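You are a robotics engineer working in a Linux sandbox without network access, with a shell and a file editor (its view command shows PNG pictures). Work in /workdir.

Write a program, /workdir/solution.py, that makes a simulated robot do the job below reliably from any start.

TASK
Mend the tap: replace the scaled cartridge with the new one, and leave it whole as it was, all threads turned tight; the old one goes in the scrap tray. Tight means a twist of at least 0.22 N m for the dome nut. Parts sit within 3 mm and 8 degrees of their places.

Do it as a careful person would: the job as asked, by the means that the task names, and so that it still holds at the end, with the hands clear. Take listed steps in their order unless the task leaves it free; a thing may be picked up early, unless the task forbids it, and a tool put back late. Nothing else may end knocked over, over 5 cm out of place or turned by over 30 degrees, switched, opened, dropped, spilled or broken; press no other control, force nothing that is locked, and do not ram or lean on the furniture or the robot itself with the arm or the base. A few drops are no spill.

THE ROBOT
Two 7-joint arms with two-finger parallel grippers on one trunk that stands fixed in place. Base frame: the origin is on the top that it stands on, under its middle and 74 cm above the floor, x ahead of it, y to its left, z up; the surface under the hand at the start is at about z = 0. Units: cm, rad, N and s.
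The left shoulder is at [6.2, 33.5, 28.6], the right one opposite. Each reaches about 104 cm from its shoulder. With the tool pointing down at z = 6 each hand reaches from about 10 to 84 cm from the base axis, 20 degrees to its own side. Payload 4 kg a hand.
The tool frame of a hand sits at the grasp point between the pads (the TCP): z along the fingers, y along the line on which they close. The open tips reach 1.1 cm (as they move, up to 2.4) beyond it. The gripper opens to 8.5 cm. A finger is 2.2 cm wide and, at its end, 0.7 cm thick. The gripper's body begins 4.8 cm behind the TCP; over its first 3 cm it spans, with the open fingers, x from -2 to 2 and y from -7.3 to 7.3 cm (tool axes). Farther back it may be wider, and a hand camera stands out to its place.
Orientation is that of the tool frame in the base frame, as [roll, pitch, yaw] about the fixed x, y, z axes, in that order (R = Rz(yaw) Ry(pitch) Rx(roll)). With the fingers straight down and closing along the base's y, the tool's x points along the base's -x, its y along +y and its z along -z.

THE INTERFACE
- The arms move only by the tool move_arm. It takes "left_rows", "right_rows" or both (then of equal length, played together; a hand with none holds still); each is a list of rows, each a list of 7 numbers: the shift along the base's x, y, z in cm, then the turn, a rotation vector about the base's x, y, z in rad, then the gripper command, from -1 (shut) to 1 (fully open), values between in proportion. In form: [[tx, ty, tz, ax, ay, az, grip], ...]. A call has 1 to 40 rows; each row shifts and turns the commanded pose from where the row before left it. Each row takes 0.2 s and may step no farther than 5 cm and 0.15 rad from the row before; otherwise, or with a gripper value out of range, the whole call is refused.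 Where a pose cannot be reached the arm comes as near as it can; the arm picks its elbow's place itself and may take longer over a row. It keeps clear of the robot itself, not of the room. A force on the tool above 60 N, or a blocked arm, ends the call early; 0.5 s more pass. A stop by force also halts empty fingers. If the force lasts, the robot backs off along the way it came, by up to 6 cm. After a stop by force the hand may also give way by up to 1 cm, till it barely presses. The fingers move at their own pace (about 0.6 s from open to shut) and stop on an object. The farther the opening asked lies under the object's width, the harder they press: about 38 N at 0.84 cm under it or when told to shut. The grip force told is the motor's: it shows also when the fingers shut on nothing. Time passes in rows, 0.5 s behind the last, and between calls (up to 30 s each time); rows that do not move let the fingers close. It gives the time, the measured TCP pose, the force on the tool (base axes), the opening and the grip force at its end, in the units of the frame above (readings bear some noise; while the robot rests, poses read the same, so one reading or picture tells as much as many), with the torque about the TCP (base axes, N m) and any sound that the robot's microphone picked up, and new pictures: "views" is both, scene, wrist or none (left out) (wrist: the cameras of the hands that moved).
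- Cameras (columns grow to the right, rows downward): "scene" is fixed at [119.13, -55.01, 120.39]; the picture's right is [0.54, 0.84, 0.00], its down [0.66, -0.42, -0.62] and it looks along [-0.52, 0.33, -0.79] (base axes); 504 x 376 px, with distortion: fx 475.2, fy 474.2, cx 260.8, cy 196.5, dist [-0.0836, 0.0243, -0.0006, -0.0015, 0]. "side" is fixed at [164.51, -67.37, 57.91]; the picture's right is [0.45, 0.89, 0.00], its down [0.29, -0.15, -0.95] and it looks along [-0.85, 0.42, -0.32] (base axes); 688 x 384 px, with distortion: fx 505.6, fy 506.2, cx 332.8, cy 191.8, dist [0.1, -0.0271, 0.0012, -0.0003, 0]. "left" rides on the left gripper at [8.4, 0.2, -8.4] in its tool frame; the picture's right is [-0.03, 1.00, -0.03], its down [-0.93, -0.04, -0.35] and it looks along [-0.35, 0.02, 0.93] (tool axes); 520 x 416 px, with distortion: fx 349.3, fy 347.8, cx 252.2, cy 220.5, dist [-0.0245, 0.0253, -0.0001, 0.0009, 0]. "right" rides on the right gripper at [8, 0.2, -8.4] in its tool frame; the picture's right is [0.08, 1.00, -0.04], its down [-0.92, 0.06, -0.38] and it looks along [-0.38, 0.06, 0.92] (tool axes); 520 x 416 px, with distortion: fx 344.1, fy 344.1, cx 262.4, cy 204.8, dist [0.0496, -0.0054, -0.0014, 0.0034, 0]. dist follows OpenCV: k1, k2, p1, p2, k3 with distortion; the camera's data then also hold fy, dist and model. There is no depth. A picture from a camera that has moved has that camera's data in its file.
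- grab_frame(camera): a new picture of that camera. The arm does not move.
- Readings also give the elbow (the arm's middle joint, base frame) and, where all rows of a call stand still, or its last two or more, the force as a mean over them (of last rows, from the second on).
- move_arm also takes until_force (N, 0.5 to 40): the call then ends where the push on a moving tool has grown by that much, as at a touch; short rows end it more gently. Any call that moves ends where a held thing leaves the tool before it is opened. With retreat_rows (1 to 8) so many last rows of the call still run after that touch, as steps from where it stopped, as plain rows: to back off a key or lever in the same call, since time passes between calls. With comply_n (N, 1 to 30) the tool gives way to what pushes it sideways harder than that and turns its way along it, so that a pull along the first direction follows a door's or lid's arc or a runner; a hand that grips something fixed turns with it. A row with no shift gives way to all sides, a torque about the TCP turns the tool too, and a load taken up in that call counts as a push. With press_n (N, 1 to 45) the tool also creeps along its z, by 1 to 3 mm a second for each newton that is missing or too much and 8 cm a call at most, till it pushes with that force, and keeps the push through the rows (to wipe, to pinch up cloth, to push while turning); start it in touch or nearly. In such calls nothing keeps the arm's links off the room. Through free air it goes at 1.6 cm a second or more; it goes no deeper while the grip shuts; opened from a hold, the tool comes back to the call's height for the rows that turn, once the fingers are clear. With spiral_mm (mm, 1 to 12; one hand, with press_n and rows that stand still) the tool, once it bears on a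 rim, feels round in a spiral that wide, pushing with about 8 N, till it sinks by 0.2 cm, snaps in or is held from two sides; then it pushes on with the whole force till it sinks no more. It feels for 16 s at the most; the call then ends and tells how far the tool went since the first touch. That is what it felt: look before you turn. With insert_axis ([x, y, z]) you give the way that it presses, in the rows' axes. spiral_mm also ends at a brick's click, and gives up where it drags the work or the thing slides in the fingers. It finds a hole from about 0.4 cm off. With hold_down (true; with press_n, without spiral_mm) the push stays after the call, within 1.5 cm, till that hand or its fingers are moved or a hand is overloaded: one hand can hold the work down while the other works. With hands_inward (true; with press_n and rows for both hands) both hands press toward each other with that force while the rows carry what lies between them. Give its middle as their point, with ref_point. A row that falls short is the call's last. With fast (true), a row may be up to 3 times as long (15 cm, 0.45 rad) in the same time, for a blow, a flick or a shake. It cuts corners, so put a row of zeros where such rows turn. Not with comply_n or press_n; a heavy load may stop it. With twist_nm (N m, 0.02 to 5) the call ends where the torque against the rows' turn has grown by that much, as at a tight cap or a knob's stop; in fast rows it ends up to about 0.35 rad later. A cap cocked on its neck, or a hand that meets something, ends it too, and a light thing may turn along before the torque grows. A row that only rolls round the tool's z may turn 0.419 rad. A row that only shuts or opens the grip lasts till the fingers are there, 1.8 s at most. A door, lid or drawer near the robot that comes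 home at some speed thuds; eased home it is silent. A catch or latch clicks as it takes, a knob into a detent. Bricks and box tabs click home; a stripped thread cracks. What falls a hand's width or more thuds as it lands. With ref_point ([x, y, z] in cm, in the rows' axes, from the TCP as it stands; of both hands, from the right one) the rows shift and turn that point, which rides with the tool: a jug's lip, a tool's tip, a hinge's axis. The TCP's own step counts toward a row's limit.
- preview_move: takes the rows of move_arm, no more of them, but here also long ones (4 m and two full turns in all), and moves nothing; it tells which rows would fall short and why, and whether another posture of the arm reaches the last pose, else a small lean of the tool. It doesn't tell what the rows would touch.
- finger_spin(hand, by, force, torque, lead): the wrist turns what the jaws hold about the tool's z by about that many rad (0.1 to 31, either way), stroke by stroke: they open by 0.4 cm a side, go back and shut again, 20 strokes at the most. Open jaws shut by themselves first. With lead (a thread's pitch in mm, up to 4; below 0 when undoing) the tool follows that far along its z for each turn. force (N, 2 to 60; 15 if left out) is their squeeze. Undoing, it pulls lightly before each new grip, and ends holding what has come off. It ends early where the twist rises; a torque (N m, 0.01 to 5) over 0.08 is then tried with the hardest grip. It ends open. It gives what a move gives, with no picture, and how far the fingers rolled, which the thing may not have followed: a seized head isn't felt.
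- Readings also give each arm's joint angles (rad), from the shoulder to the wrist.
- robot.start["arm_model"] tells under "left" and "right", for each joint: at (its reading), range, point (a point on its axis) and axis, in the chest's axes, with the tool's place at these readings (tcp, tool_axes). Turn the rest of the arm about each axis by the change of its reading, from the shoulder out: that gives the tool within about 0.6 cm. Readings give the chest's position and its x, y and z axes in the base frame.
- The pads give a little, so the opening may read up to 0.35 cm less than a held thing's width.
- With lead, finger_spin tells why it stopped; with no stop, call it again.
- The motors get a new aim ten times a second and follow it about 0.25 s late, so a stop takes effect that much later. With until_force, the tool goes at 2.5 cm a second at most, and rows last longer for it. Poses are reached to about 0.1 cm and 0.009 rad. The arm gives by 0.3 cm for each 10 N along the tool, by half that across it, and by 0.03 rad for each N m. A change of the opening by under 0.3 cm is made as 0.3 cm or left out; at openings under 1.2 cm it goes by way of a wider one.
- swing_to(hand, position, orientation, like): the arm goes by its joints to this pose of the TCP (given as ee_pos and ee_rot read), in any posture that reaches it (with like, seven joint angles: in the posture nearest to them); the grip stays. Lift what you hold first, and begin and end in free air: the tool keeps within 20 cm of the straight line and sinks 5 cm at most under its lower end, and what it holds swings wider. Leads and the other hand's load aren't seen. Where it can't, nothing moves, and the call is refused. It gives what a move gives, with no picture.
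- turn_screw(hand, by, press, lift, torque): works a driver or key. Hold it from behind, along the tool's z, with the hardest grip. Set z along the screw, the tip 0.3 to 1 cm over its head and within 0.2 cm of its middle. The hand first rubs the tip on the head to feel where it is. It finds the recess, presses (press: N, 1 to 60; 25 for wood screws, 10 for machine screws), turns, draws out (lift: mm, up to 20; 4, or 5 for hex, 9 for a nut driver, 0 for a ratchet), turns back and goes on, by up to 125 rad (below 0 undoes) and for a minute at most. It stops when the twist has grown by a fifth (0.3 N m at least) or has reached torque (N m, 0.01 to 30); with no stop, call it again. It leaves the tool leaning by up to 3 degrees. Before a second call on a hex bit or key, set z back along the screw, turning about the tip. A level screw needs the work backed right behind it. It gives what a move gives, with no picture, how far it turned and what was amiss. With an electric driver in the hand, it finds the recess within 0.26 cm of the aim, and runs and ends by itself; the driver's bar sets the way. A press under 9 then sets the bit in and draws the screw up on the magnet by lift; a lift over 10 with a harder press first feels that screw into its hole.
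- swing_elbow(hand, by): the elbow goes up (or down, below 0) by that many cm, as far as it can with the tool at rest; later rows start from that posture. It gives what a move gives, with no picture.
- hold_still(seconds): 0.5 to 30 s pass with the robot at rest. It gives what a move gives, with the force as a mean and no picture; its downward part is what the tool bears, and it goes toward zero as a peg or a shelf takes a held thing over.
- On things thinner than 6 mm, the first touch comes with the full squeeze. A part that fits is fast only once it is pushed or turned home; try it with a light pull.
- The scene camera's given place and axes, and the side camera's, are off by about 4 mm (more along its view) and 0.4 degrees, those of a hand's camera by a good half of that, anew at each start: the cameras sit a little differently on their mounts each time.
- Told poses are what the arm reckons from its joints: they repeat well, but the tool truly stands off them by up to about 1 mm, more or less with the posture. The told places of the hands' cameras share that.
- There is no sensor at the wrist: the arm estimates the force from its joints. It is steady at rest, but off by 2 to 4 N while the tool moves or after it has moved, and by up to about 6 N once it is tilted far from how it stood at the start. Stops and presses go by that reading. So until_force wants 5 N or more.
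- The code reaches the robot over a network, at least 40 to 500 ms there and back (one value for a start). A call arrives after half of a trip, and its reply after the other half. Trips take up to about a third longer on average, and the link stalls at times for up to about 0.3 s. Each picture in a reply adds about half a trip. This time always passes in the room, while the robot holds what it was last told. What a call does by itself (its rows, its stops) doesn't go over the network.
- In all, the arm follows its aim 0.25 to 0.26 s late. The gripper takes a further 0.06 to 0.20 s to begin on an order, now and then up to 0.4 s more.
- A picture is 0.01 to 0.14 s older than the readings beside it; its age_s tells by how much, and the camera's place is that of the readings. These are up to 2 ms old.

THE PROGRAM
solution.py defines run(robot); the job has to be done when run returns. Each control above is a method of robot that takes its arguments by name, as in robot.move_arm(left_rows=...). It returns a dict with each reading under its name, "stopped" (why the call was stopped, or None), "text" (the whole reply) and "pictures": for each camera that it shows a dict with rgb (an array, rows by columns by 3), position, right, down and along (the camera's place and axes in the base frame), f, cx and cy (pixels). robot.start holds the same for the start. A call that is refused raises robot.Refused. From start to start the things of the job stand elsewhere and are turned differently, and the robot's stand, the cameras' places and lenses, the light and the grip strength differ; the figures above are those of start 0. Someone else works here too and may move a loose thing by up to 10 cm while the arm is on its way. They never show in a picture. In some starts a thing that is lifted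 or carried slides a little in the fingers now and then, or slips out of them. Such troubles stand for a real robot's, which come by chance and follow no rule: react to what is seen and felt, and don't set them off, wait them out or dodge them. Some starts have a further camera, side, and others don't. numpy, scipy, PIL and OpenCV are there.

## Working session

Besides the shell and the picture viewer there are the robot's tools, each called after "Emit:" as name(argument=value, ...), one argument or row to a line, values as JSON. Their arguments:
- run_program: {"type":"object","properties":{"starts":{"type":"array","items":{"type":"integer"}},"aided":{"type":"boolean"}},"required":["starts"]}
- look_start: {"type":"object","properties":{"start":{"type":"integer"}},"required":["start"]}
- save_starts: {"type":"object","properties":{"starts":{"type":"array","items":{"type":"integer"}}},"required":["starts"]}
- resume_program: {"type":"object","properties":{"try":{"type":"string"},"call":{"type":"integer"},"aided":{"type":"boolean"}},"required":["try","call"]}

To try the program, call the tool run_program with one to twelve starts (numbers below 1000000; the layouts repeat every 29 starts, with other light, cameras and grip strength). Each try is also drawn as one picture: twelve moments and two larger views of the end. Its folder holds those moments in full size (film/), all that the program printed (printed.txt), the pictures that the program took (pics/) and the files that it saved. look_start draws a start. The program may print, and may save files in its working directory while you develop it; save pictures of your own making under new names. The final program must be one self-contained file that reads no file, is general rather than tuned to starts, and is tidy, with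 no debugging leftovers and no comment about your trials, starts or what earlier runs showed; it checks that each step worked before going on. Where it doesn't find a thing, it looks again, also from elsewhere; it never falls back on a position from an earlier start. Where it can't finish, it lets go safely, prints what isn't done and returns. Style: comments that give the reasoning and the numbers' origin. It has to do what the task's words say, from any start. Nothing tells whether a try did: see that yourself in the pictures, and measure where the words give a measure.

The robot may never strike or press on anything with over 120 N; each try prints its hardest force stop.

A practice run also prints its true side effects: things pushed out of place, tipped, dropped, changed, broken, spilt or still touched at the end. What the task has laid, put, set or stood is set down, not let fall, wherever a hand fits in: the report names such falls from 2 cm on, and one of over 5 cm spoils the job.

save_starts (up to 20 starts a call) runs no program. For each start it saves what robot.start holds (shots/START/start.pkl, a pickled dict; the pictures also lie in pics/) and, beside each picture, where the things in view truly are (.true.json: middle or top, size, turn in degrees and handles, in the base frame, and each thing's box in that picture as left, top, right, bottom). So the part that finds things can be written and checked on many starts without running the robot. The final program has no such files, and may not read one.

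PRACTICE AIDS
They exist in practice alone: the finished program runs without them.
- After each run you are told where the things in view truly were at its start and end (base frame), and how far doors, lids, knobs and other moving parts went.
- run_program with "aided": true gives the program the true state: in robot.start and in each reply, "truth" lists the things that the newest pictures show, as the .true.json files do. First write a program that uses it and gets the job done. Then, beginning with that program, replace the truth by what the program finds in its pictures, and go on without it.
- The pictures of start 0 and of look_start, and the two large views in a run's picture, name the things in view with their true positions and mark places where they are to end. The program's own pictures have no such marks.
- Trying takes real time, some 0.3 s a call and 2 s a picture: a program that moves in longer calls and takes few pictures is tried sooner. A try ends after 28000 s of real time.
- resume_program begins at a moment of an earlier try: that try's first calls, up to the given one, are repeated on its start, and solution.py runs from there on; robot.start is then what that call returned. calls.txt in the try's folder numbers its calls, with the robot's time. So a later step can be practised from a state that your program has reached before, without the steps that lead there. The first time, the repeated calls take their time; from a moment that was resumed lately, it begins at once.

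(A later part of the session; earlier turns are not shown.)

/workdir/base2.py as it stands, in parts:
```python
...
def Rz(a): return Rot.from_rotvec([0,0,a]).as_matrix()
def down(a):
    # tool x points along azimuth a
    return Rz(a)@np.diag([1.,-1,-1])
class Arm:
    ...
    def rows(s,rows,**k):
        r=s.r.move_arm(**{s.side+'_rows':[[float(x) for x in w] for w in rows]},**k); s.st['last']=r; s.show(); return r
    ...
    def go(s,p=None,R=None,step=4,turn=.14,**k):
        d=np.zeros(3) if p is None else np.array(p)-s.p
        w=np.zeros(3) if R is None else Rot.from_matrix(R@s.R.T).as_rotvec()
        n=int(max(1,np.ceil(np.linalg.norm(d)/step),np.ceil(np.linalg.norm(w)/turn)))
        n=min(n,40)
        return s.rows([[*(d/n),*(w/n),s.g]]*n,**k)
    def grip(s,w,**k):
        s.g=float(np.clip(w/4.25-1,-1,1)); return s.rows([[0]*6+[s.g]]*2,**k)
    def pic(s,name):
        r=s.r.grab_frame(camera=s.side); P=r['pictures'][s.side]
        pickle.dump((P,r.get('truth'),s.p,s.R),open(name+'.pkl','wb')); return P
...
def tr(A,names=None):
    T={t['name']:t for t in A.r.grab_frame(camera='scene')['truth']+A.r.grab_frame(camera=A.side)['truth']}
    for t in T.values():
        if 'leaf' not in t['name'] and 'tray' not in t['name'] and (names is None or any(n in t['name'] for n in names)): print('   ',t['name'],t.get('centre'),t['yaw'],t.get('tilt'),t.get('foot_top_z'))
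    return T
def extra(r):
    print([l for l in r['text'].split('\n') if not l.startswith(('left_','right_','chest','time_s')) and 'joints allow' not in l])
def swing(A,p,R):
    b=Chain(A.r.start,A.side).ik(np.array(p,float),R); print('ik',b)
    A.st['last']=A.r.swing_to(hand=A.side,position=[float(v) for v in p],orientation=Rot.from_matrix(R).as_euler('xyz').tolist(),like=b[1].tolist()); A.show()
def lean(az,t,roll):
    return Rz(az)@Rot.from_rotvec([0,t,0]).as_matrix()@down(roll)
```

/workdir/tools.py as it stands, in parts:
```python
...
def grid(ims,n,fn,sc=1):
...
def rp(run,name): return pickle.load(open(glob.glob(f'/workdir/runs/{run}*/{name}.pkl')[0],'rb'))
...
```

```bash
cd /workdir; f=$(ls -d runs/* | tail -1); head -62 $f/printed.txt | sed 's/ j \[[^]]*\]//; s/None//g' | grep -v '^\[\]' | cut -c1-170
```

```text
ik (np.float64(0.6587324497379035), array([ 3.07120443e-01,  5.78373505e-01,  0.00000000e+00,  1.17981753e+00,
       -7.20306607e-05,  1.38330755e+00,  2.45380028e-02]))
7.3 [57.29, -16.59, 27.01] [3.141, -0.002, 0.333] F [-1.3, 2.3, 0.5] T [-0.42, -0.13, 0.01] w 8.53 0.0  
9.1 [36.48, 9.28, 38.3] [3.142, 0.0, -3.141] F [0.0, -0.1, 0.1] T [0.01, 0.01, -0.01] w 0.0 27.9  
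ik (np.float64(0.7193735246011874), array([ 0.32838352,  0.31670363,  0.        ,  1.81135648, -0.98477815,
        0.73493751, -1.56187623]))
21.6 [50.67, -0.63, 30.08] [-3.141, 0.789, 1.901] F [-1.4, -0.7, 0.1] T [0.16, -0.16, 0.31] w 0.0 27.7  
23.7 [53.45, -8.17, 11.01] [-3.138, 0.783, 1.903] F [-1.1, -0.1, 2.1] T [0.29, 0.1, 0.1] w 0.0 27.3  
24.9 [54.64, -12.02, 6.58] [-3.141, 0.785, 1.902] F [-1.7, -0.2, 2.1] T [0.24, -0.09, 0.36] w 0.0 27.9  
29.3 [54.67, -11.98, 5.46] [-3.139, 0.791, 1.902] F [-2.0, -0.5, 2.5] T [0.19, -0.13, 0.36] w 0.0 28.3 stopped in row 15 (left hand): the force on the tool changed by as 
["stopped in row 15 (left hand): the force on the tool changed by as much as was asked; the commanded pose now lies on the row's line, as far along as the tool got"]
31.0 [57.29, -16.57, 27.02] [3.141, -0.002, 0.333] F [-1.3, 1.8, 0.1] T [-0.35, -0.14, 0.02] w 5.51 0.1  
32.4 [57.35, -16.63, 15.25] [3.141, 0.0, 0.333] F [0.5, 1.9, -0.9] T [-0.43, 0.04, 0.08] w 5.51 0.1  
34.9 [57.31, -16.56, 15.34] [-3.14, -0.002, 0.333] F [1.9, 2.3, 1.2] T [-0.23, 0.01, 0.05] w 3.64 37.8  
34.9 [54.66, -11.99, 5.46] [3.134, 0.785, 1.904] F [-1.8, -0.7, 2.1] T [0.2, -0.16, 0.35] w 0.0 27.6  
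36.4 [57.31, -16.56, 15.34] [-3.14, -0.002, 0.333] F [2.9, 2.9, -2.0] T [-0.22, -0.07, 0.05] w 3.64 37.6  
[-1.9, -0.6, 2.2]
37.8 [57.29, -16.58, 15.34] [-3.14, -0.002, 0.335] F [2.9, 2.6, -3.6] T [-0.22, -0.06, 0.05] w 3.64 37.7  
[-2.0, -0.6, 2.4]
39.2 [57.19, -16.65, 15.35] [-3.14, -0.002, 0.335] F [0.9, 2.4, -12.9] T [-0.37, -0.17, 0.04] w 3.64 37.6  
[-2.3, -0.7, 2.5]
40.7 [57.23, -16.67, 15.38] [-3.14, 0.0, 0.335] F [-0.2, 3.4, -15.6] T [-0.38, -0.06, 0.07] w 3.64 37.8  
[-2.2, -1.5, 3.4]
42.1 [57.21, -16.63, 15.42] [3.14, 0.003, 0.333] F [0.1, 1.1, -20.1] T [-0.36, -0.14, -0.01] w 3.64 38.3  
[-2.4, -1.0, 4.7]
43.6 [57.21, -16.62, 15.52] [3.138, 0.005, 0.333] F [2.0, 1.7, -22.1] T [-0.47, 0.07, -0.07] w 3.64 37.1  
[-2.8, -0.7, 5.8]
45.0 [57.22, -16.71, 15.64] [3.138, 0.005, 0.332] F [2.2, 3.7, -23.3] T [-0.65, 0.07, -0.17] w 3.64 37.6  
[-2.9, -1.2, 6.7]
46.5 [57.21, -16.64, 15.72] [3.136, 0.005, 0.332] F [2.9, 2.2, -25.1] T [-0.56, 0.03, -0.12] w 3.64 37.4  
[-3.2, -0.7, 7.7]
47.9 [57.2, -16.63, 15.89] [3.131, 0.005, 0.331] F [1.1, 2.9, -27.3] T [-0.72, -0.35, -0.15] w 3.64 37.8  
[-3.3, -0.3, 9.4]
49.4 [57.24, -16.67, 15.97] [3.131, 0.005, 0.331] F [0.6, 1.6, -27.4] T [-0.48, -0.39, -0.08] w 3.64 37.0  
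[-2.8, -0.5, 10.0]
50.8 [57.22, -16.66, 16.09] [3.13, 0.005, 0.331] F [0.4, 0.8, -29.6] T [-0.49, -0.49, -0.12] w 3.64 37.3  
[-3.6, -0.1, 10.9]
52.3 [57.34, -16.63, 17.73] [-3.14, -0.003, 0.335] F [-0.1, 1.1, 0.3] T [-0.16, 0.11, 0.13] w 3.64 37.8  
[-2.6, 1.2, 4.8]
    mixer tap body [58.9, -16.3, 5.4] 19.0 0 [0.0, 10.7]
    new cartridge [39.5, -16.4, 3.2] -15.0 0 [0.0, 6.3]
    dome nut [57.1, -16.9, 11.0] -52.0 0 [9.6, 12.4]
    tap lever [59.9, -15.8, 16.3] 19.0 0 [15.2, 17.5]
    scaled cartridge [57.3, -16.8, 11.2] 19.0 2 [7.9, 14.4]
54.5 [57.24, -16.6, 21.94] [3.138, 0.003, 0.326] F [0.2, 3.3, -1.1] T [-0.49, 0.07, 0.01] w 3.64 37.6  
57.1 [41.19, -22.19, 21.98] [-3.14, 0.0, 0.335] F [-1.0, 1.9, 0.1] T [-0.23, -0.03, 0.06] w 3.64 37.8  
58.9 [41.32, -22.15, 3.97] [-3.14, -0.002, 0.335] F [-1.5, 2.0, -0.2] T [-0.3, -0.07, 0.14] w 3.64 37.8  
61.9 [41.24, -22.13, 2.55] [-3.14, 0.002, 0.326] F [0.0, 1.4, -1.5] T [-0.23, 0.17, 0.1] w 3.64 37.7 stopped in row 10 (right hand): the force on the tool changed by as m
["stopped in row 10 (right hand): the force on the tool changed by as much as was asked; the commanded pose now lies on the row's line, as far along as the tool got"]
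63.8 [41.27, -22.12, 2.54] [-3.14, 0.0, 0.326] F [0.6, 1.7, -1.9] T [-0.29, 0.17, 0.11] w 6.01 0.1  
65.8 [41.13, -22.17, 10.04] [-3.138, 0.0, 0.335] F [-0.3, 2.0, -0.3] T [-0.39, -0.13, 0.06] w 6.01 0.0  
    tap lever [43.9, -21.2, 1.2] 19.0 0 [0.0, 2.3]
68.4 [54.72, -11.92, 7.09] [3.136, 0.783, 1.897] F [-1.5, -1.5, 1.4] T [0.5, -0.21, 0.23] w 0.0 27.4  
69.8 [62.62, -9.26, 6.57] [-3.136, 0.788, 1.901] F [-2.9, 0.4, 0.8] T [-0.01, -0.43, 0.45] w 0.0 28.1  
74.0 [62.69, -9.33, 5.45] [-3.138, 0.799, 1.908] F [-2.1, -0.7, 2.5] T [0.26, -0.29, 0.41] w 0.0 27.6 stopped in row 16 (left hand): the force on the tool changed by as m
["stopped in row 16 (left hand): the force on the tool changed by as much as was asked; the commanded pose now lies on the row's line, as far along as the tool got"]
75.4 [41.19, -22.14, 20.05] [-3.138, 0.0, 0.335] F [-1.2, 2.0, -1.5] T [-0.31, -0.18, 0.05] w 6.01 0.1  
77.3 [57.35, -16.53, 17.89] [3.138, 0.005, 0.326] F [-1.0, 1.8, 0.1] T [-0.19, -0.07, 0.19] w 6.01 0.0  
78.7 [57.31, -16.54, 17.92] [3.138, 0.0, 0.327] F [-1.6, 1.8, -0.7] T [-0.15, -0.13, 0.13] w 6.98 0.0  
80.5 [57.27, -16.67, 11.88] [3.142, 0.002, 0.334] F [-0.9, 1.6, 0.1] T [-0.08, -0.09, 0.25] w 6.98 0.1  
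109.3 [57.11, -16.89, 12.16] [-3.138, 0.002, -3.093] F [0.5, 2.1, -2.2] T [-0.31, 0.11, 0.1] w 7.27 0.1  
['fingers rolled: -6.004', 'strokes: 3']
```

View /workdir/runs/006_start0/film.png

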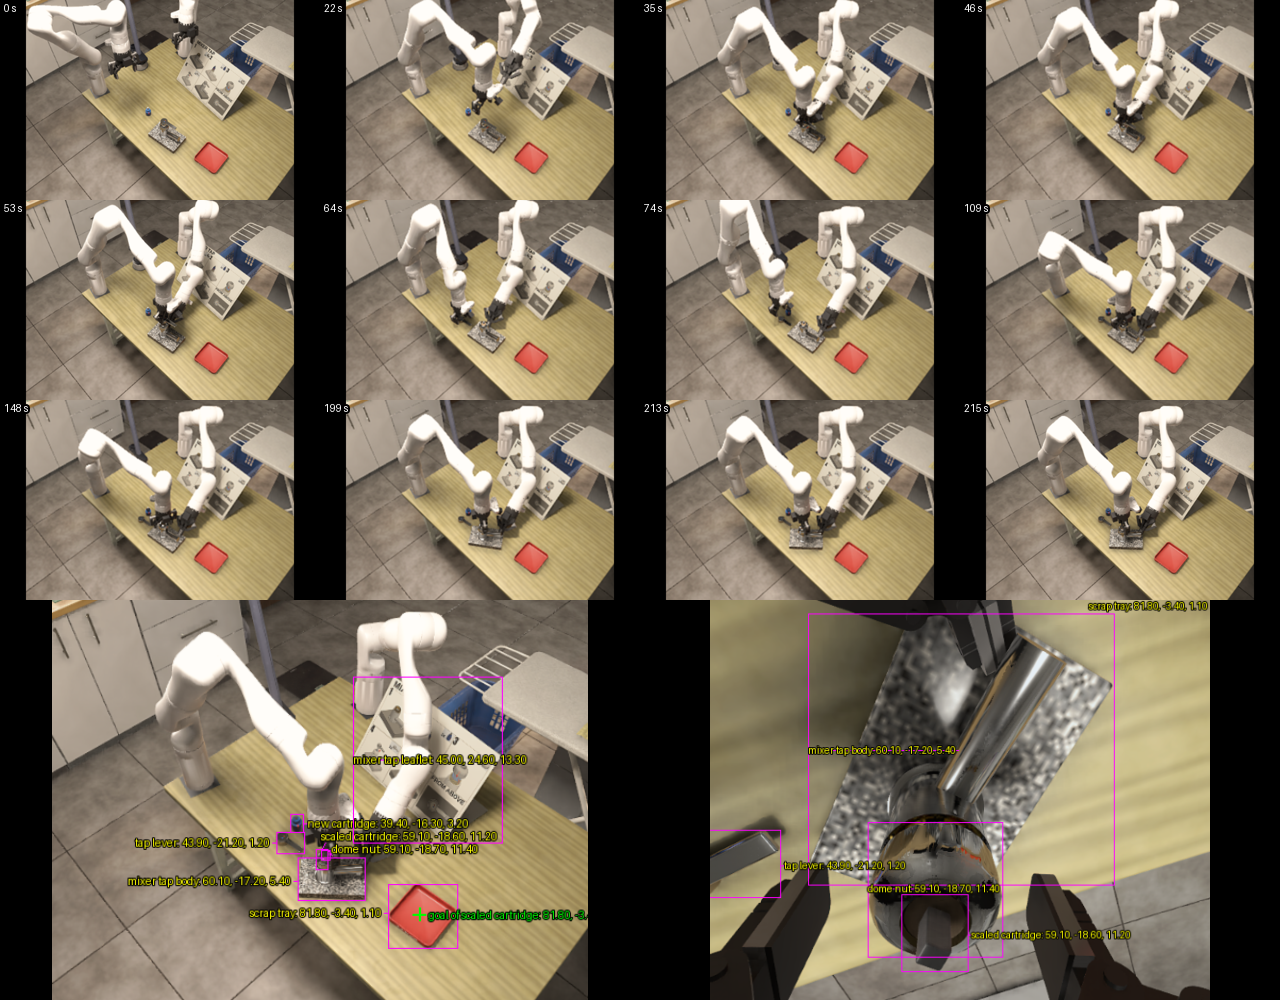

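```bash
cd /workdir; python3 -c "
from tools import *
grid([rp('006',n)[0]['rgb'] for n in ['h0','a0','a3','a5','a6','a7','a8','a9']],4,'v/a.png',.9)"; sed -n 36,48p runs/006*/calls.txt
```

```text
36 66.7 s grab_frame
37 67.2 s grab_frame
38 68.4 s move_arm
39 69.8 s move_arm
40 74.0 s move_arm
41 75.4 s move_arm
42 77.3 s move_arm
43 78.7 s move_arm
44 79.1 s grab_frame
45 80.5 s move_arm
46 80.8 s grab_frame
47 109.3 s finger_spin
48 109.7 s grab_frame
```

View /workdir/v/a.png

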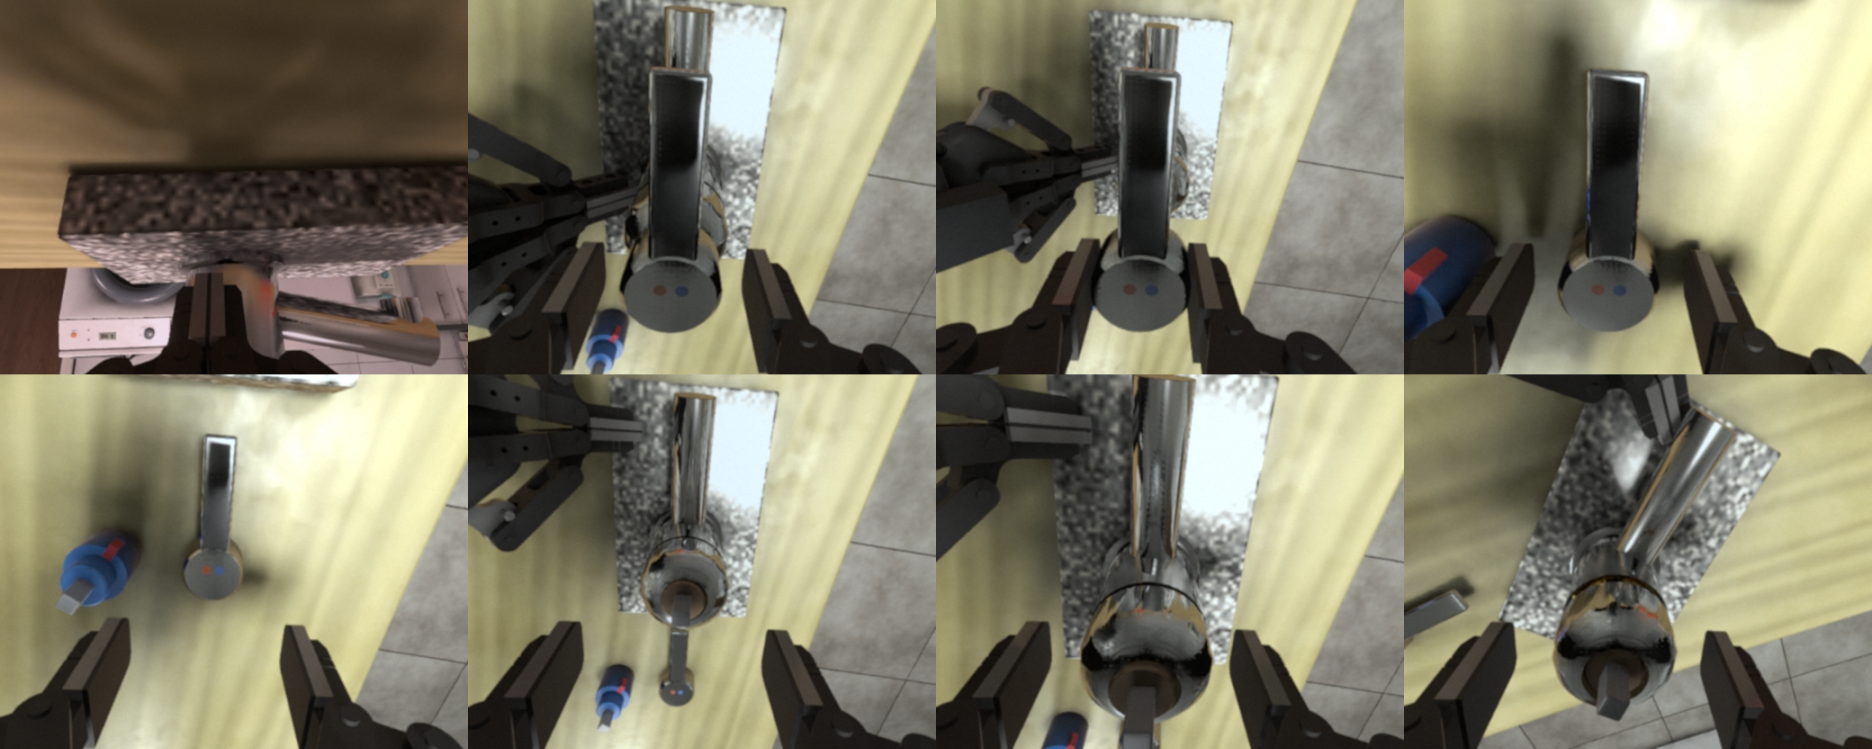

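```bash
cd /workdir; cat > last.sh <<'E'
f=$(ls -d /workdir/runs/* | tail -1); echo $f; cat $f/printed.txt | sed 's/ j \[[^]]*\]//; s/None//g' | grep -v '^\[\]' | cut -c1-${1:-170}
E
cat base2.py > solution.py; cat >> solution.py <<'E'
def run(robot):
    st={'last':robot.start}
    H=Arm(robot,'left',st); A=Arm(robot,'right',st); H.g=-1
    extra(H.rows([[0,0,-.1,0,0,0,-1]]*5))
    A.show=lambda: None
    def sh(n):
        r=st['last']; print(n,r['right_ee_pos'],'F',r['right_force'],'T',r['right_wrist_torque'][2],'w',r['right_grip_width'],r['stopped'] or '')
    A.rows([[0,0,0,0,0,-np.pi/8,A.g]]*4)
    for i in range(10):
        sh('open'); A.grip(0); sh(' shut')
        A.rows([[0,0,.075/22,0,0,np.pi/22,A.g]]*22); sh(' turned')
        A.rows([[0,0,.3,0,0,0,A.g]]+[[0]*6+[A.g]]*2); sh(' pulled'); f=st['last']['right_force'][2]
        T={t['name']:t for t in robot.grab_frame(camera='right')['truth']}; print('   ',[(T[n]['centre'],T[n]['yaw'],T[n]['tilt']) for n in ['dome nut','mixer tap body']])
        if T['dome nut']['centre'][2]>11.0+.075*(i+1)+.2: break
        A.rows([[0,0,-.3,0,0,0,A.g]]); A.grip(6); A.rows([[0,0,0,0,0,-np.pi/8,A.g]]*8)
    for i in range(4):
        A.rows([[0,0,.3,0,0,0,A.g]]+[[0]*6+[A.g]]*2); sh(' pulled')
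        if st['last']['right_force'][2]<-10: break
    A.pic('n0')
E
```

```text
(no output)
```

Emit:
resume_program(
  try="006_start0",
  call=46,
  aided=true,
)

```text
start 0: the program ran to its end; ended at 162 s after 39 calls; force stops 0; side effects: mixer body is still touched; mixer nut is still touched; picture: runs/007_start0/film.png
truly, at the start (base frame, cm): mixer tap body middle [59.0, -16.0, 5.4], turned 19.0 degrees; new cartridge middle [39.5, -16.4, 3.2], turned -15.0 degrees; dome nut middle [57.3, -16.6, 11.0], turned -52.0 degrees; tap lever middle [59.9, -15.7, 14.0], turned 19.0 degrees; scrap tray top [81.8, -3.4, 0.4], turned 16.0 degrees; mixer tap leaflet middle [45.0, 24.6, 13.3], turned 5.0 degrees
truly, at the end (base frame, cm): mixer tap body middle [59.1, -16.2, 5.4], turned 18.0 degrees; new cartridge middle [39.4, -16.3, 3.2], turned -15.0 degrees; dome nut middle [57.3, -16.6, 12.8], turned 127.0 degrees; tap lever middle [43.9, -21.2, 1.2], turned 19.0 degrees; scaled cartridge middle [57.5, -16.7, 11.2], turned 19.0 degrees; scrap tray top [81.8, -3.4, 0.4], turned 16.0 degrees; scrap tray middle [81.8, -3.4, 1.1], turned 16.0 degrees; mixer tap leaflet middle [45.0, 24.6, 13.3], turned 5.0 degrees
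82.9 [62.64, -9.29, 5.49] [-3.141, 0.79, 1.902] F [-3.9, 1.4, 9.2] T [0.36, -0.17, 0.3] w 0.0 28.4 j [0.332, 0.983, -0.131, 1.511, -1.395, 0.469, -1.04] None None
[]
open [57.29, -16.6, 12.03] F [-1.7, 1.7, 0.9] T 0.12 w 6.98 
 shut [57.13, -16.69, 12.0] F [-5.7, -1.9, -0.1] T 0.1 w 4.9 
 turned [57.44, -17.04, 12.07] F [-0.8, -1.3, -1.5] T -0.06 w 4.9 
 pulled [57.41, -17.0, 12.07] F [-2.4, -1.2, -3.6] T -0.02 w 4.9 
    [([57.3, -16.8, 11.1], 128.0, 0), ([59.1, -16.2, 5.4], 19.0, 0)]
open [57.33, -16.58, 11.97] F [0.7, 0.4, -1.0] T 0.2 w 6.01 
 shut [57.26, -16.65, 11.96] F [-0.6, 0.6, -0.9] T 0.22 w 4.9 
 turned [57.36, -16.95, 12.06] F [-1.2, -3.0, 2.1] T 0.04 w 4.9 
 pulled [57.36, -16.95, 12.06] F [0.8, 0.6, -3.9] T 0.01 w 4.9 
    [([57.3, -16.8, 11.2], -52.0, 0), ([59.1, -16.2, 5.4], 18.0, 0)]
open [57.3, -16.63, 11.96] F [-0.6, 1.4, -0.1] T 0.06 w 6.01 
 shut [57.28, -16.67, 11.94] F [-0.1, 1.7, 0.5] T 0.05 w 4.9 
 turned [57.36, -16.91, 12.04] F [-1.2, -1.0, 0.1] T -0.01 w 4.9 
 pulled [57.36, -16.91, 12.04] F [-0.1, -0.6, -4.9] T 0.0 w 4.9 
    [([57.3, -16.8, 11.2], 128.0, 0), ([59.1, -16.2, 5.4], 18.0, 0)]
open [57.37, -16.65, 11.99] F [-0.1, 2.5, -1.3] T 0.04 w 6.01 
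 shut [57.3, -16.7, 12.01] F [-2.1, -0.7, 1.0] T -0.03 w 4.9 
 turned [57.36, -16.92, 12.1] F [-2.1, -0.9, 1.1] T -0.05 w 4.9 
 pulled [57.36, -16.92, 12.1] F [0.3, -1.4, -2.7] T -0.03 w 4.9 
    [([57.3, -16.8, 11.3], -52.0, 0), ([59.1, -16.2, 5.4], 18.0, 0)]
open [57.34, -16.63, 11.97] F [-1.2, 1.8, -2.1] T 0.04 w 6.01 
 shut [57.3, -16.66, 12.0] F [-3.8, -0.6, -1.7] T 0.02 w 4.9 
 turned [57.37, -16.89, 12.05] F [-2.1, -1.7, 0.9] T 0.0 w 4.9 
 pulled [57.37, -16.86, 12.21] F [-1.1, -4.0, -0.8] T -0.01 w 4.9 
    [([57.3, -16.8, 11.6], 127.0, 0), ([59.1, -16.2, 5.4], 18.0, 0)]
 pulled [57.38, -16.82, 12.5] F [0.3, -2.1, -3.0] T -0.04 w 4.9 
 pulled [57.34, -16.74, 12.85] F [0.5, -0.3, -2.7] T -0.09 w 4.9 
 pulled [57.37, -16.64, 13.14] F [-1.1, 2.7, -3.4] T 0.06 w 4.9 
 pulled [57.36, -16.66, 13.43] F [1.0, 1.5, -2.7] T 0.08 w 4.9
```

```bash
cd /workdir; tail -2 runs/007*/calls.txt; cat base2.py > solution.py; cat >> solution.py <<'E'
def run(robot):
    st={'last':robot.start}
    H=Arm(robot,'left',st); A=Arm(robot,'right',st); H.g=-1; A.g=-1
    x,y=57.32,-16.8; yaw=np.radians(18.5); R=down(yaw); B=Rz(yaw)
    A.go([x,y,18]); A.go([x,y,18],R); A.pic('b0')
    s=np.array([38,-2,0.])
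    A.go(s+[0,0,18],R); A.go(s+[0,0,4],R); A.go(s+[0,0,1],R,step=.2,until_force=6); A.grip(7); A.pic('b1'); A.go(s+[0,0,10],R); A.pic('b2'); tr(A,['nut'])
    A.go(s+[0,0,20],R); A.go([x,y,19],R); A.pic('b3'); A.grip(3.5); A.go([x,y,15.3],R); A.pic('b4'); A.go([x,y,13.9],R); A.grip(0); A.pic('b5')
    for i in range(14):
        A.rows([[0,0,.3,0,0,0,A.g]]+[[0]*6+[A.g]]*2)
    A.go([x,y,20],R); A.pic('b6'); tr(A)
    s=np.array([30,-8,0.])
    A.go(s+[0,0,20],R); A.go(s+[0,0,8],R); A.go(s+[0,0,4],R,step=.2,until_force=6); A.grip(7); A.pic('b7'); A.go(s+[0,0,12],R); A.pic('b8'); tr(A,['scal'])
    A.go(s+[0,0,20],R); A.go([x,y,19],R); A.go([x,y,14],R); A.pic('b9');  A.go([x-6,y-2,14],R); A.pic('b10'); A.go([x,y,15],down(yaw-1.57)); A.pic('b11')
    A.go([x,y,20],R)
E
```

```text
84 161.8 s move_arm
85 162.1 s grab_frame
```

Emit:
resume_program(
  try="007_start0",
  call=85,
  aided=true,
)

```text
start 0: the program ran to its end; ended at 245 s after 57 calls; force stops 0; side effects: none; picture: runs/008_start0/film.png
truly, at the start (base frame, cm): mixer tap body middle [59.0, -16.0, 5.4], turned 19.0 degrees; new cartridge middle [39.5, -16.4, 3.2], turned -15.0 degrees; dome nut middle [57.3, -16.6, 11.0], turned -52.0 degrees; tap lever middle [59.9, -15.7, 14.0], turned 19.0 degrees; scrap tray top [81.8, -3.4, 0.4], turned 16.0 degrees; mixer tap leaflet middle [45.0, 24.6, 13.3], turned 5.0 degrees
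truly, at the end (base frame, cm): mixer tap body middle [55.9, -18.2, 5.6], turned 15.0 degrees; new cartridge middle [39.4, -16.3, 3.2], turned -15.0 degrees; dome nut middle [38.1, -1.9, 1.4], turned 38.0 degrees; tap lever middle [42.8, -22.1, 0.8], turned 27.0 degrees; scaled cartridge middle [30.0, -8.0, 3.2], turned 19.0 degrees; scrap tray top [81.8, -3.4, 0.4], turned 16.0 degrees; scrap tray middle [81.8, -3.4, 1.1], turned 16.0 degrees; mixer tap leaflet middle [45.0, 24.6, 13.3], turned 5.0 degrees
01, 1.464, 0.67] None None
212.0 [57.38, -16.83, 20.5] [3.14, -0.002, 0.321] F [-0.6, 1.4, -4.0] T [-0.31, -0.06, 0.17] w 2.23 37.6 j [0.906, 0.909, 1.306, 1.347, -0.867, 1.504, 0.648] None None
    mixer tap body [55.9, -18.2, 5.6] 15.0 1 [0.0, 11.1]
    new cartridge [39.4, -16.3, 3.2] -15.0 0 [0.0, 6.3]
    dome nut [38.1, -1.9, 1.4] 38.0 0 [0.0, 2.8]
    tap lever [42.8, -22.1, 0.8] 27.0 16 [-1.7, 3.4]
    scaled cartridge [57.4, -16.8, 17.5] 19.0 2 [14.2, 20.7]
216.8 [30.07, -7.98, 19.77] [-3.136, 0.0, 0.33] F [-0.1, 1.5, -0.7] T [-0.21, -0.07, 0.07] w 2.23 38.1 j [1.82, 0.749, 1.679, 2.016, -0.778, 1.321, 0.468] None None
219.0 [29.96, -7.92, 7.99] [3.14, -0.002, 0.321] F [0.2, 2.4, 0.1] T [-0.3, 0.16, 0.07] w 2.23 37.6 j [1.677, 0.918, 1.41, 2.18, -1.072, 1.1, 0.648] None None
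222.5 [29.99, -7.99, 5.99] [3.14, 0.0, 0.321] F [0.2, 4.0, 0.3] T [-0.55, 0.08, 0.16] w 2.23 37.6 j [1.648, 0.948, 1.353, 2.197, -1.131, 1.065, 0.684] stopped in row 13 (right hand): the force on the tool changed by as much as was asked; the commanded pose now lies on the row's line, as far along as the tool got None
224.5 [29.92, -7.92, 5.98] [3.14, -0.002, 0.321] F [-2.1, 2.9, 0.2] T [-0.4, -0.3, 0.09] w 7.06 0.2 j [1.649, 0.946, 1.353, 2.197, -1.133, 1.063, 0.682] None None
227.0 [30.05, -8.1, 11.92] [3.14, 0.0, 0.321] F [-0.2, 1.5, -2.6] T [-0.24, 0.07, 0.1] w 7.06 0.0 j [1.724, 0.845, 1.496, 2.138, -0.951, 1.152, 0.571] None None
    scaled cartridge [30.0, -8.0, 3.2] 19.0 0 [0.0, 6.3]
230.0 [29.91, -7.94, 20.03] [3.141, -0.002, 0.321] F [-0.2, 2.0, -2.6] T [-0.22, -0.02, 0.09] w 7.06 0.1 j [1.836, 0.735, 1.676, 2.012, -0.761, 1.312, 0.435] None None
233.2 [57.32, -16.83, 19.05] [-3.141, 0.002, 0.328] F [-0.1, 1.3, -2.1] T [-0.16, -0.02, 0.06] w 7.06 0.1 j [0.904, 0.92, 1.285, 1.37, -0.873, 1.473, 0.66] None None
234.5 [57.38, -16.81, 13.98] [-3.14, 0.005, 0.321] F [0.1, 2.6, -0.8] T [-0.3, -0.01, 0.01] w 7.06 0.1 j [0.899, 0.984, 1.246, 1.436, -0.93, 1.386, 0.695] None None
237.0 [51.42, -18.87, 13.97] [-3.138, 0.002, 0.321] F [-0.2, 2.3, -2.0] T [-0.23, -0.02, 0.05] w 7.06 0.1 j [1.007, 0.902, 1.3, 1.684, -0.909, 1.292, 0.806] None None
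240.8 [57.19, -16.85, 15.01] [3.135, -0.009, -1.243] F [-2.1, 3.9, 0.6] T [-0.58, -0.38, 0.14] w 7.06 0.1 j [0.949, 1.124, 1.517, 1.431, -1.112, 1.581, -0.771] None None
244.6 [57.41, -16.88, 20.04] [-3.136, 0.007, 0.324] F [-1.2, 0.9, -0.4] T [-0.06, 0.01, -0.02] w 7.06 0.0 j [0.894, 0.913, 1.292, 1.342, -0.867, 1.506, 0.651] None None
```

```bash
cd /workdir; sh last.sh 130 | head -30; python3 -c "
from tools import *
grid([rp('008','b%d'%n)[0]['rgb'] for n in range(12)],4,'v/a.png',.95)"; tail -1 runs/008*/calls.txt
```

```text
/workdir/runs/008_start0
163.6 [57.25, -16.84, 18.15] [3.14, 0.004, 1.897] F [0.6, 1.4, -2.8] T [-0.24, 0.2, 0.0] w 4.9 37.4  
166.8 [57.35, -16.81, 17.94] [-3.141, -0.002, 0.33] F [-0.9, 2.4, -2.1] T [-0.38, -0.03, 0.07] w 4.9 37.5  
169.6 [38.08, -2.01, 17.97] [3.14, -0.002, 0.321] F [0.0, 2.3, -1.9] T [-0.38, -0.04, 0.06] w 4.9 37.5  
171.4 [38.01, -2.04, 4.02] [3.141, -0.002, 0.321] F [-3.1, 1.3, -2.1] T [-0.24, -0.44, 0.1] w 4.9 37.4  
174.8 [38.02, -1.97, 2.13] [3.141, 0.0, 0.321] F [-0.8, 0.6, -0.7] T [-0.08, -0.08, 0.08] w 4.9 37.5 stopped in row 13 (right hand
176.4 [38.02, -1.95, 2.13] [3.141, -0.002, 0.323] F [-0.7, 1.0, -1.1] T [-0.07, -0.06, 0.05] w 6.98 0.0  
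178.2 [37.98, -2.04, 10.06] [-3.136, 0.005, 0.323] F [0.3, 3.2, -0.1] T [-0.37, 0.04, 0.14] w 6.98 0.1  
    dome nut [38.1, -1.9, 1.4] 38.0 0 [0.0, 2.8]
181.4 [38.0, -2.01, 19.96] [3.141, 0.0, 0.323] F [0.5, 1.7, -2.1] T [-0.22, 0.08, 0.11] w 6.98 0.1  
183.6 [57.39, -16.79, 18.91] [-3.14, 0.003, 0.323] F [-1.2, 2.1, -1.4] T [-0.34, -0.17, 0.07] w 6.98 0.1  
185.8 [57.37, -16.77, 18.92] [-3.141, 0.0, 0.323] F [0.1, 2.1, -1.5] T [-0.35, 0.04, 0.02] w 3.49 0.1  
186.8 [57.32, -16.94, 15.31] [3.14, 0.0, 0.321] F [0.4, 2.3, -0.4] T [-0.22, 0.11, 0.04] w 3.49 0.0  
188.4 [57.31, -16.61, 13.98] [-3.141, 0.0, 0.321] F [-0.3, 1.3, -1.1] T [-0.2, -0.03, 0.17] w 3.49 0.0  
189.8 [57.31, -16.69, 13.92] [3.14, 0.0, 0.321] F [0.4, 0.9, 0.3] T [-0.34, -0.05, 0.14] w 2.23 37.3  
191.8 [57.31, -16.69, 13.92] [3.138, 0.0, 0.321] F [1.6, 1.4, -7.6] T [-0.29, -0.05, 0.12] w 2.23 37.9  
193.3 [57.25, -16.65, 14.02] [-3.142, 0.001, 0.323] F [-0.3, 2.9, -14.2] T [-0.35, -0.01, 0.07] w 2.23 37.9  
194.7 [57.23, -16.66, 14.33] [-3.142, 0.0, 0.323] F [-0.1, 1.4, -15.4] T [-0.14, -0.02, 0.02] w 2.23 37.2  
196.2 [57.29, -16.69, 15.11] [-3.14, 0.001, 0.323] F [-0.3, 2.1, -18.0] T [-0.05, 0.04, -0.04] w 2.23 37.7  
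197.6 [57.32, -16.7, 15.7] [-3.142, 0.0, 0.321] F [0.7, 2.1, -10.2] T [-0.14, 0.33, -0.01] w 2.23 37.8  
199.2 [57.28, -16.69, 15.7] [-3.142, 0.001, 0.321] F [0.5, 2.9, -16.9] T [-0.24, 0.25, -0.06] w 2.23 38.0  
200.6 [57.27, -16.7, 15.8] [-3.141, 0.005, 0.321] F [0.7, 3.1, -19.4] T [-0.33, 0.26, -0.05] w 2.23 37.9  
202.1 [57.27, -16.67, 16.09] [-3.142, 0.007, 0.321] F [1.5, 2.7, -18.8] T [-0.18, 0.28, 0.1] w 2.23 37.6  
203.5 [57.23, -16.68, 16.34] [-3.141, 0.005, 0.321] F [0.8, 2.9, -20.5] T [-0.17, 0.11, 0.0] w 2.23 38.1  
205.0 [57.24, -16.66, 16.7] [3.141, 0.002, 0.321] F [0.5, 2.6, -19.0] T [-0.09, -0.02, -0.03] w 2.23 37.8  
206.4 [57.24, -16.66, 17.0] [3.141, 0.002, 0.321] F [0.8, 2.5, -20.7] T [-0.13, -0.05, -0.05] w 2.23 38.5  
207.9 [57.3, -16.66, 17.3] [3.141, 0.002, 0.321] F [3.3, 2.0, -21.1] T [-0.08, 0.4, -0.02] w 2.23 37.8  
209.3 [57.28, -16.66, 17.67] [3.14, 0.003, 0.321] F [-0.4, 3.2, -18.9] T [-0.33, 0.01, 0.0] w 2.23 38.1  
210.8 [57.27, -16.69, 17.87] [3.141, 0.002, 0.321] F [0.5, 3.0, -19.6] T [-0.27, 0.06, 0.06] w 2.23 38.5  
212.0 [57.38, -16.83, 20.5] [3.14, -0.002, 0.321] F [-0.6, 1.4, -4.0] T [-0.31, -0.06, 0.17] w 2.23 37.6  
142 244.6 s move_arm
```

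View /workdir/v/a.png

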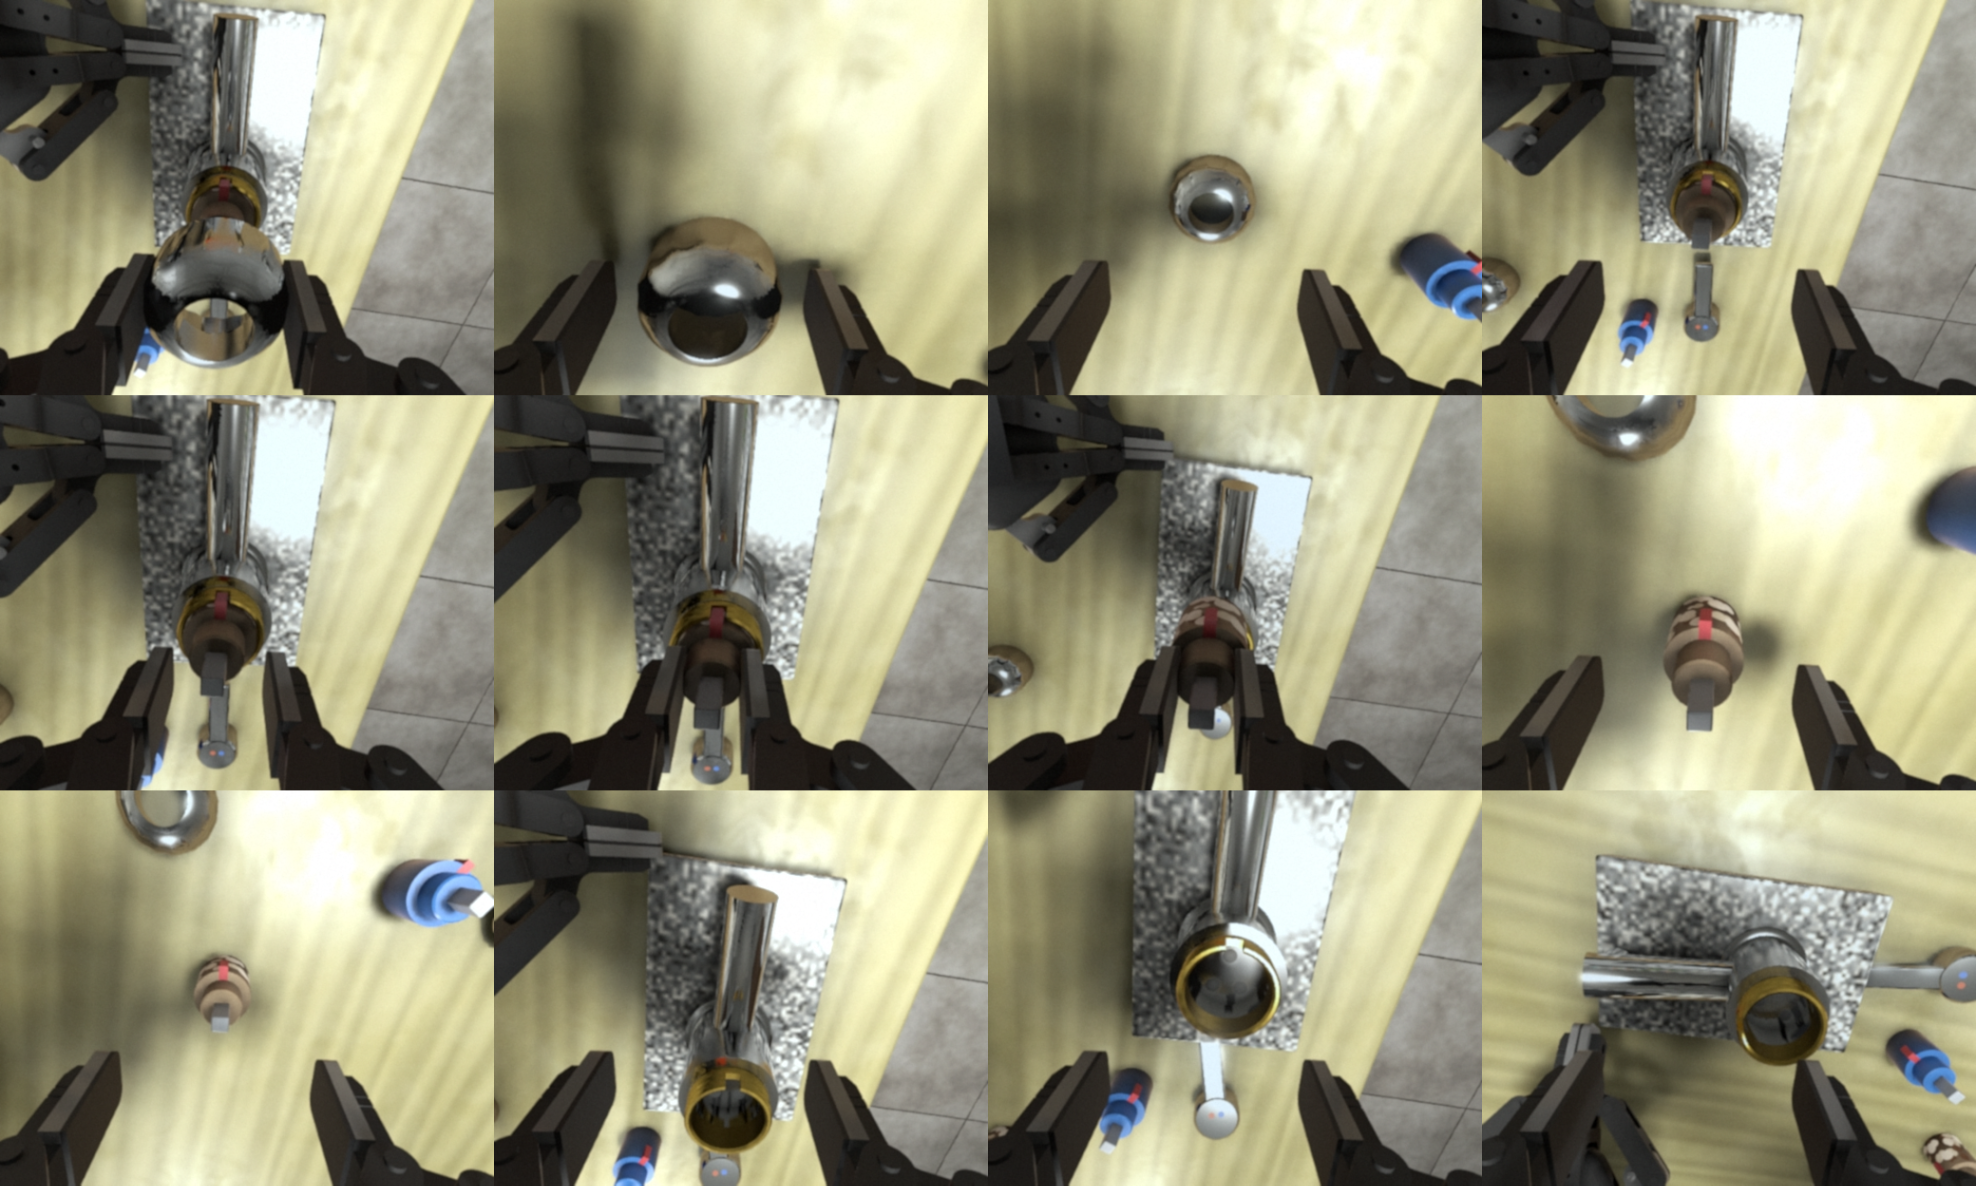

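```bash
cd /workdir
cat base2.py > solution.py; cat >> solution.py <<'E'
def run(robot):
    st={'last':robot.start}
    T={t['name']:t for t in robot.start['truth']}
    nut=np.array(T['dome nut']['centre']); yaw=np.radians(T['mixer tap body']['yaw']); z0=T['mixer tap body']['foot_top_z'][0]; k=T['mixer tap body']['size'][0]/17.7
    w='right'
    H=Arm(robot,'left',st); A=Arm(robot,w,st)
    A.show=lambda: None
    def sh(n):
        r=st['last']; print(n,r['right_ee_pos'],'F',r['right_force'],'T',r['right_wrist_torque'][2],'w',r['right_grip_width'],'H',r['left_force'],r['left_ee_pos'][2],(r['stopped'] or '')[:60])
    x,y=nut[:2]; B=Rz(yaw); R=down(yaw)
    swing(A,[x,y,27],R)
    H.grip(0)
    az=yaw+np.radians(110); Q=lean(az,np.radians(52),0); tip=np.array([x,y,z0+3*k])+Rz(az)@[4.3,0,0]; hp=tip-2.4*Q[:,2]-1.1*Q[:,0]
    swing(H,hp+Rz(az)@[12,0,25],Q); H.go(hp+Rz(az)@[4,0,6],Q); H.go(hp+[0,0,.7],Q); H.pic('h0')
    try: extra(H.rows([[0]*6+[-1]]*5,press_n=35,insert_axis=[0,0,-1],hold_down=True))
    except robot.Refused as e: print(e); return
    A.grip(5.5); A.go([x,y,z0+13*k+2.3],R); A.grip(0)
    for i in range(8):
        A.rows([[0,0,.3,0,0,0,A.g]]+[[0]*6+[A.g]]*2); sh('lever')
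    tr(A,['body'])
    A.go([x,y,22],R)
    s=np.array([38,-26,0.])
    A.go(s+[0,0,22],R); A.go(s+[0,0,4],R); A.go(s+[0,0,1],R,step=.2,until_force=6); sh('park'); A.grip(6)
    A.go(s+[0,0,20],R); A.go([x,y,18],R); A.go([x,y,18],down(az+np.pi-np.pi/3)); A.go([x,y,z0+9.8*k+2.2])
    for i in range(10):
        A.grip(0); sh(' shut')
        A.rows([[0,0,.05/15,0,0,np.pi/22.5,A.g]]*15); sh(' turned')
        if i>5:
            A.rows([[0,0,.3,0,0,0,A.g]]+[[0]*6+[A.g]]*2); sh(' pulled')
            if tr(A,['nut'])['dome nut']['centre'][2]>11.55: break
            A.rows([[0,0,-.3,0,0,0,A.g]])
        A.grip(6); A.go([x,y,z0+9.8*k+2.25+.05*i],down(az+np.pi-np.pi/3))
    A.go([x,y,18]); A.go([x,y,18],R)
    s=np.array([33,-10,0.])
    A.go(s+[0,0,18],R); A.go(s+[0,0,4],R); A.go(s+[0,0,1],R,step=.2,until_force=6); sh('park'); A.grip(7)
    A.go(s+[0,0,20],R); A.go([x,y,19],R); A.grip(3.5); A.go([x,y,13.9],R); A.grip(0); sh('cart')
    for i in range(12):
        A.rows([[0,0,.3,0,0,0,A.g]]+[[0]*6+[A.g]]*2); sh('cart')
    tr(A)
E
```

```text
(no output)
```

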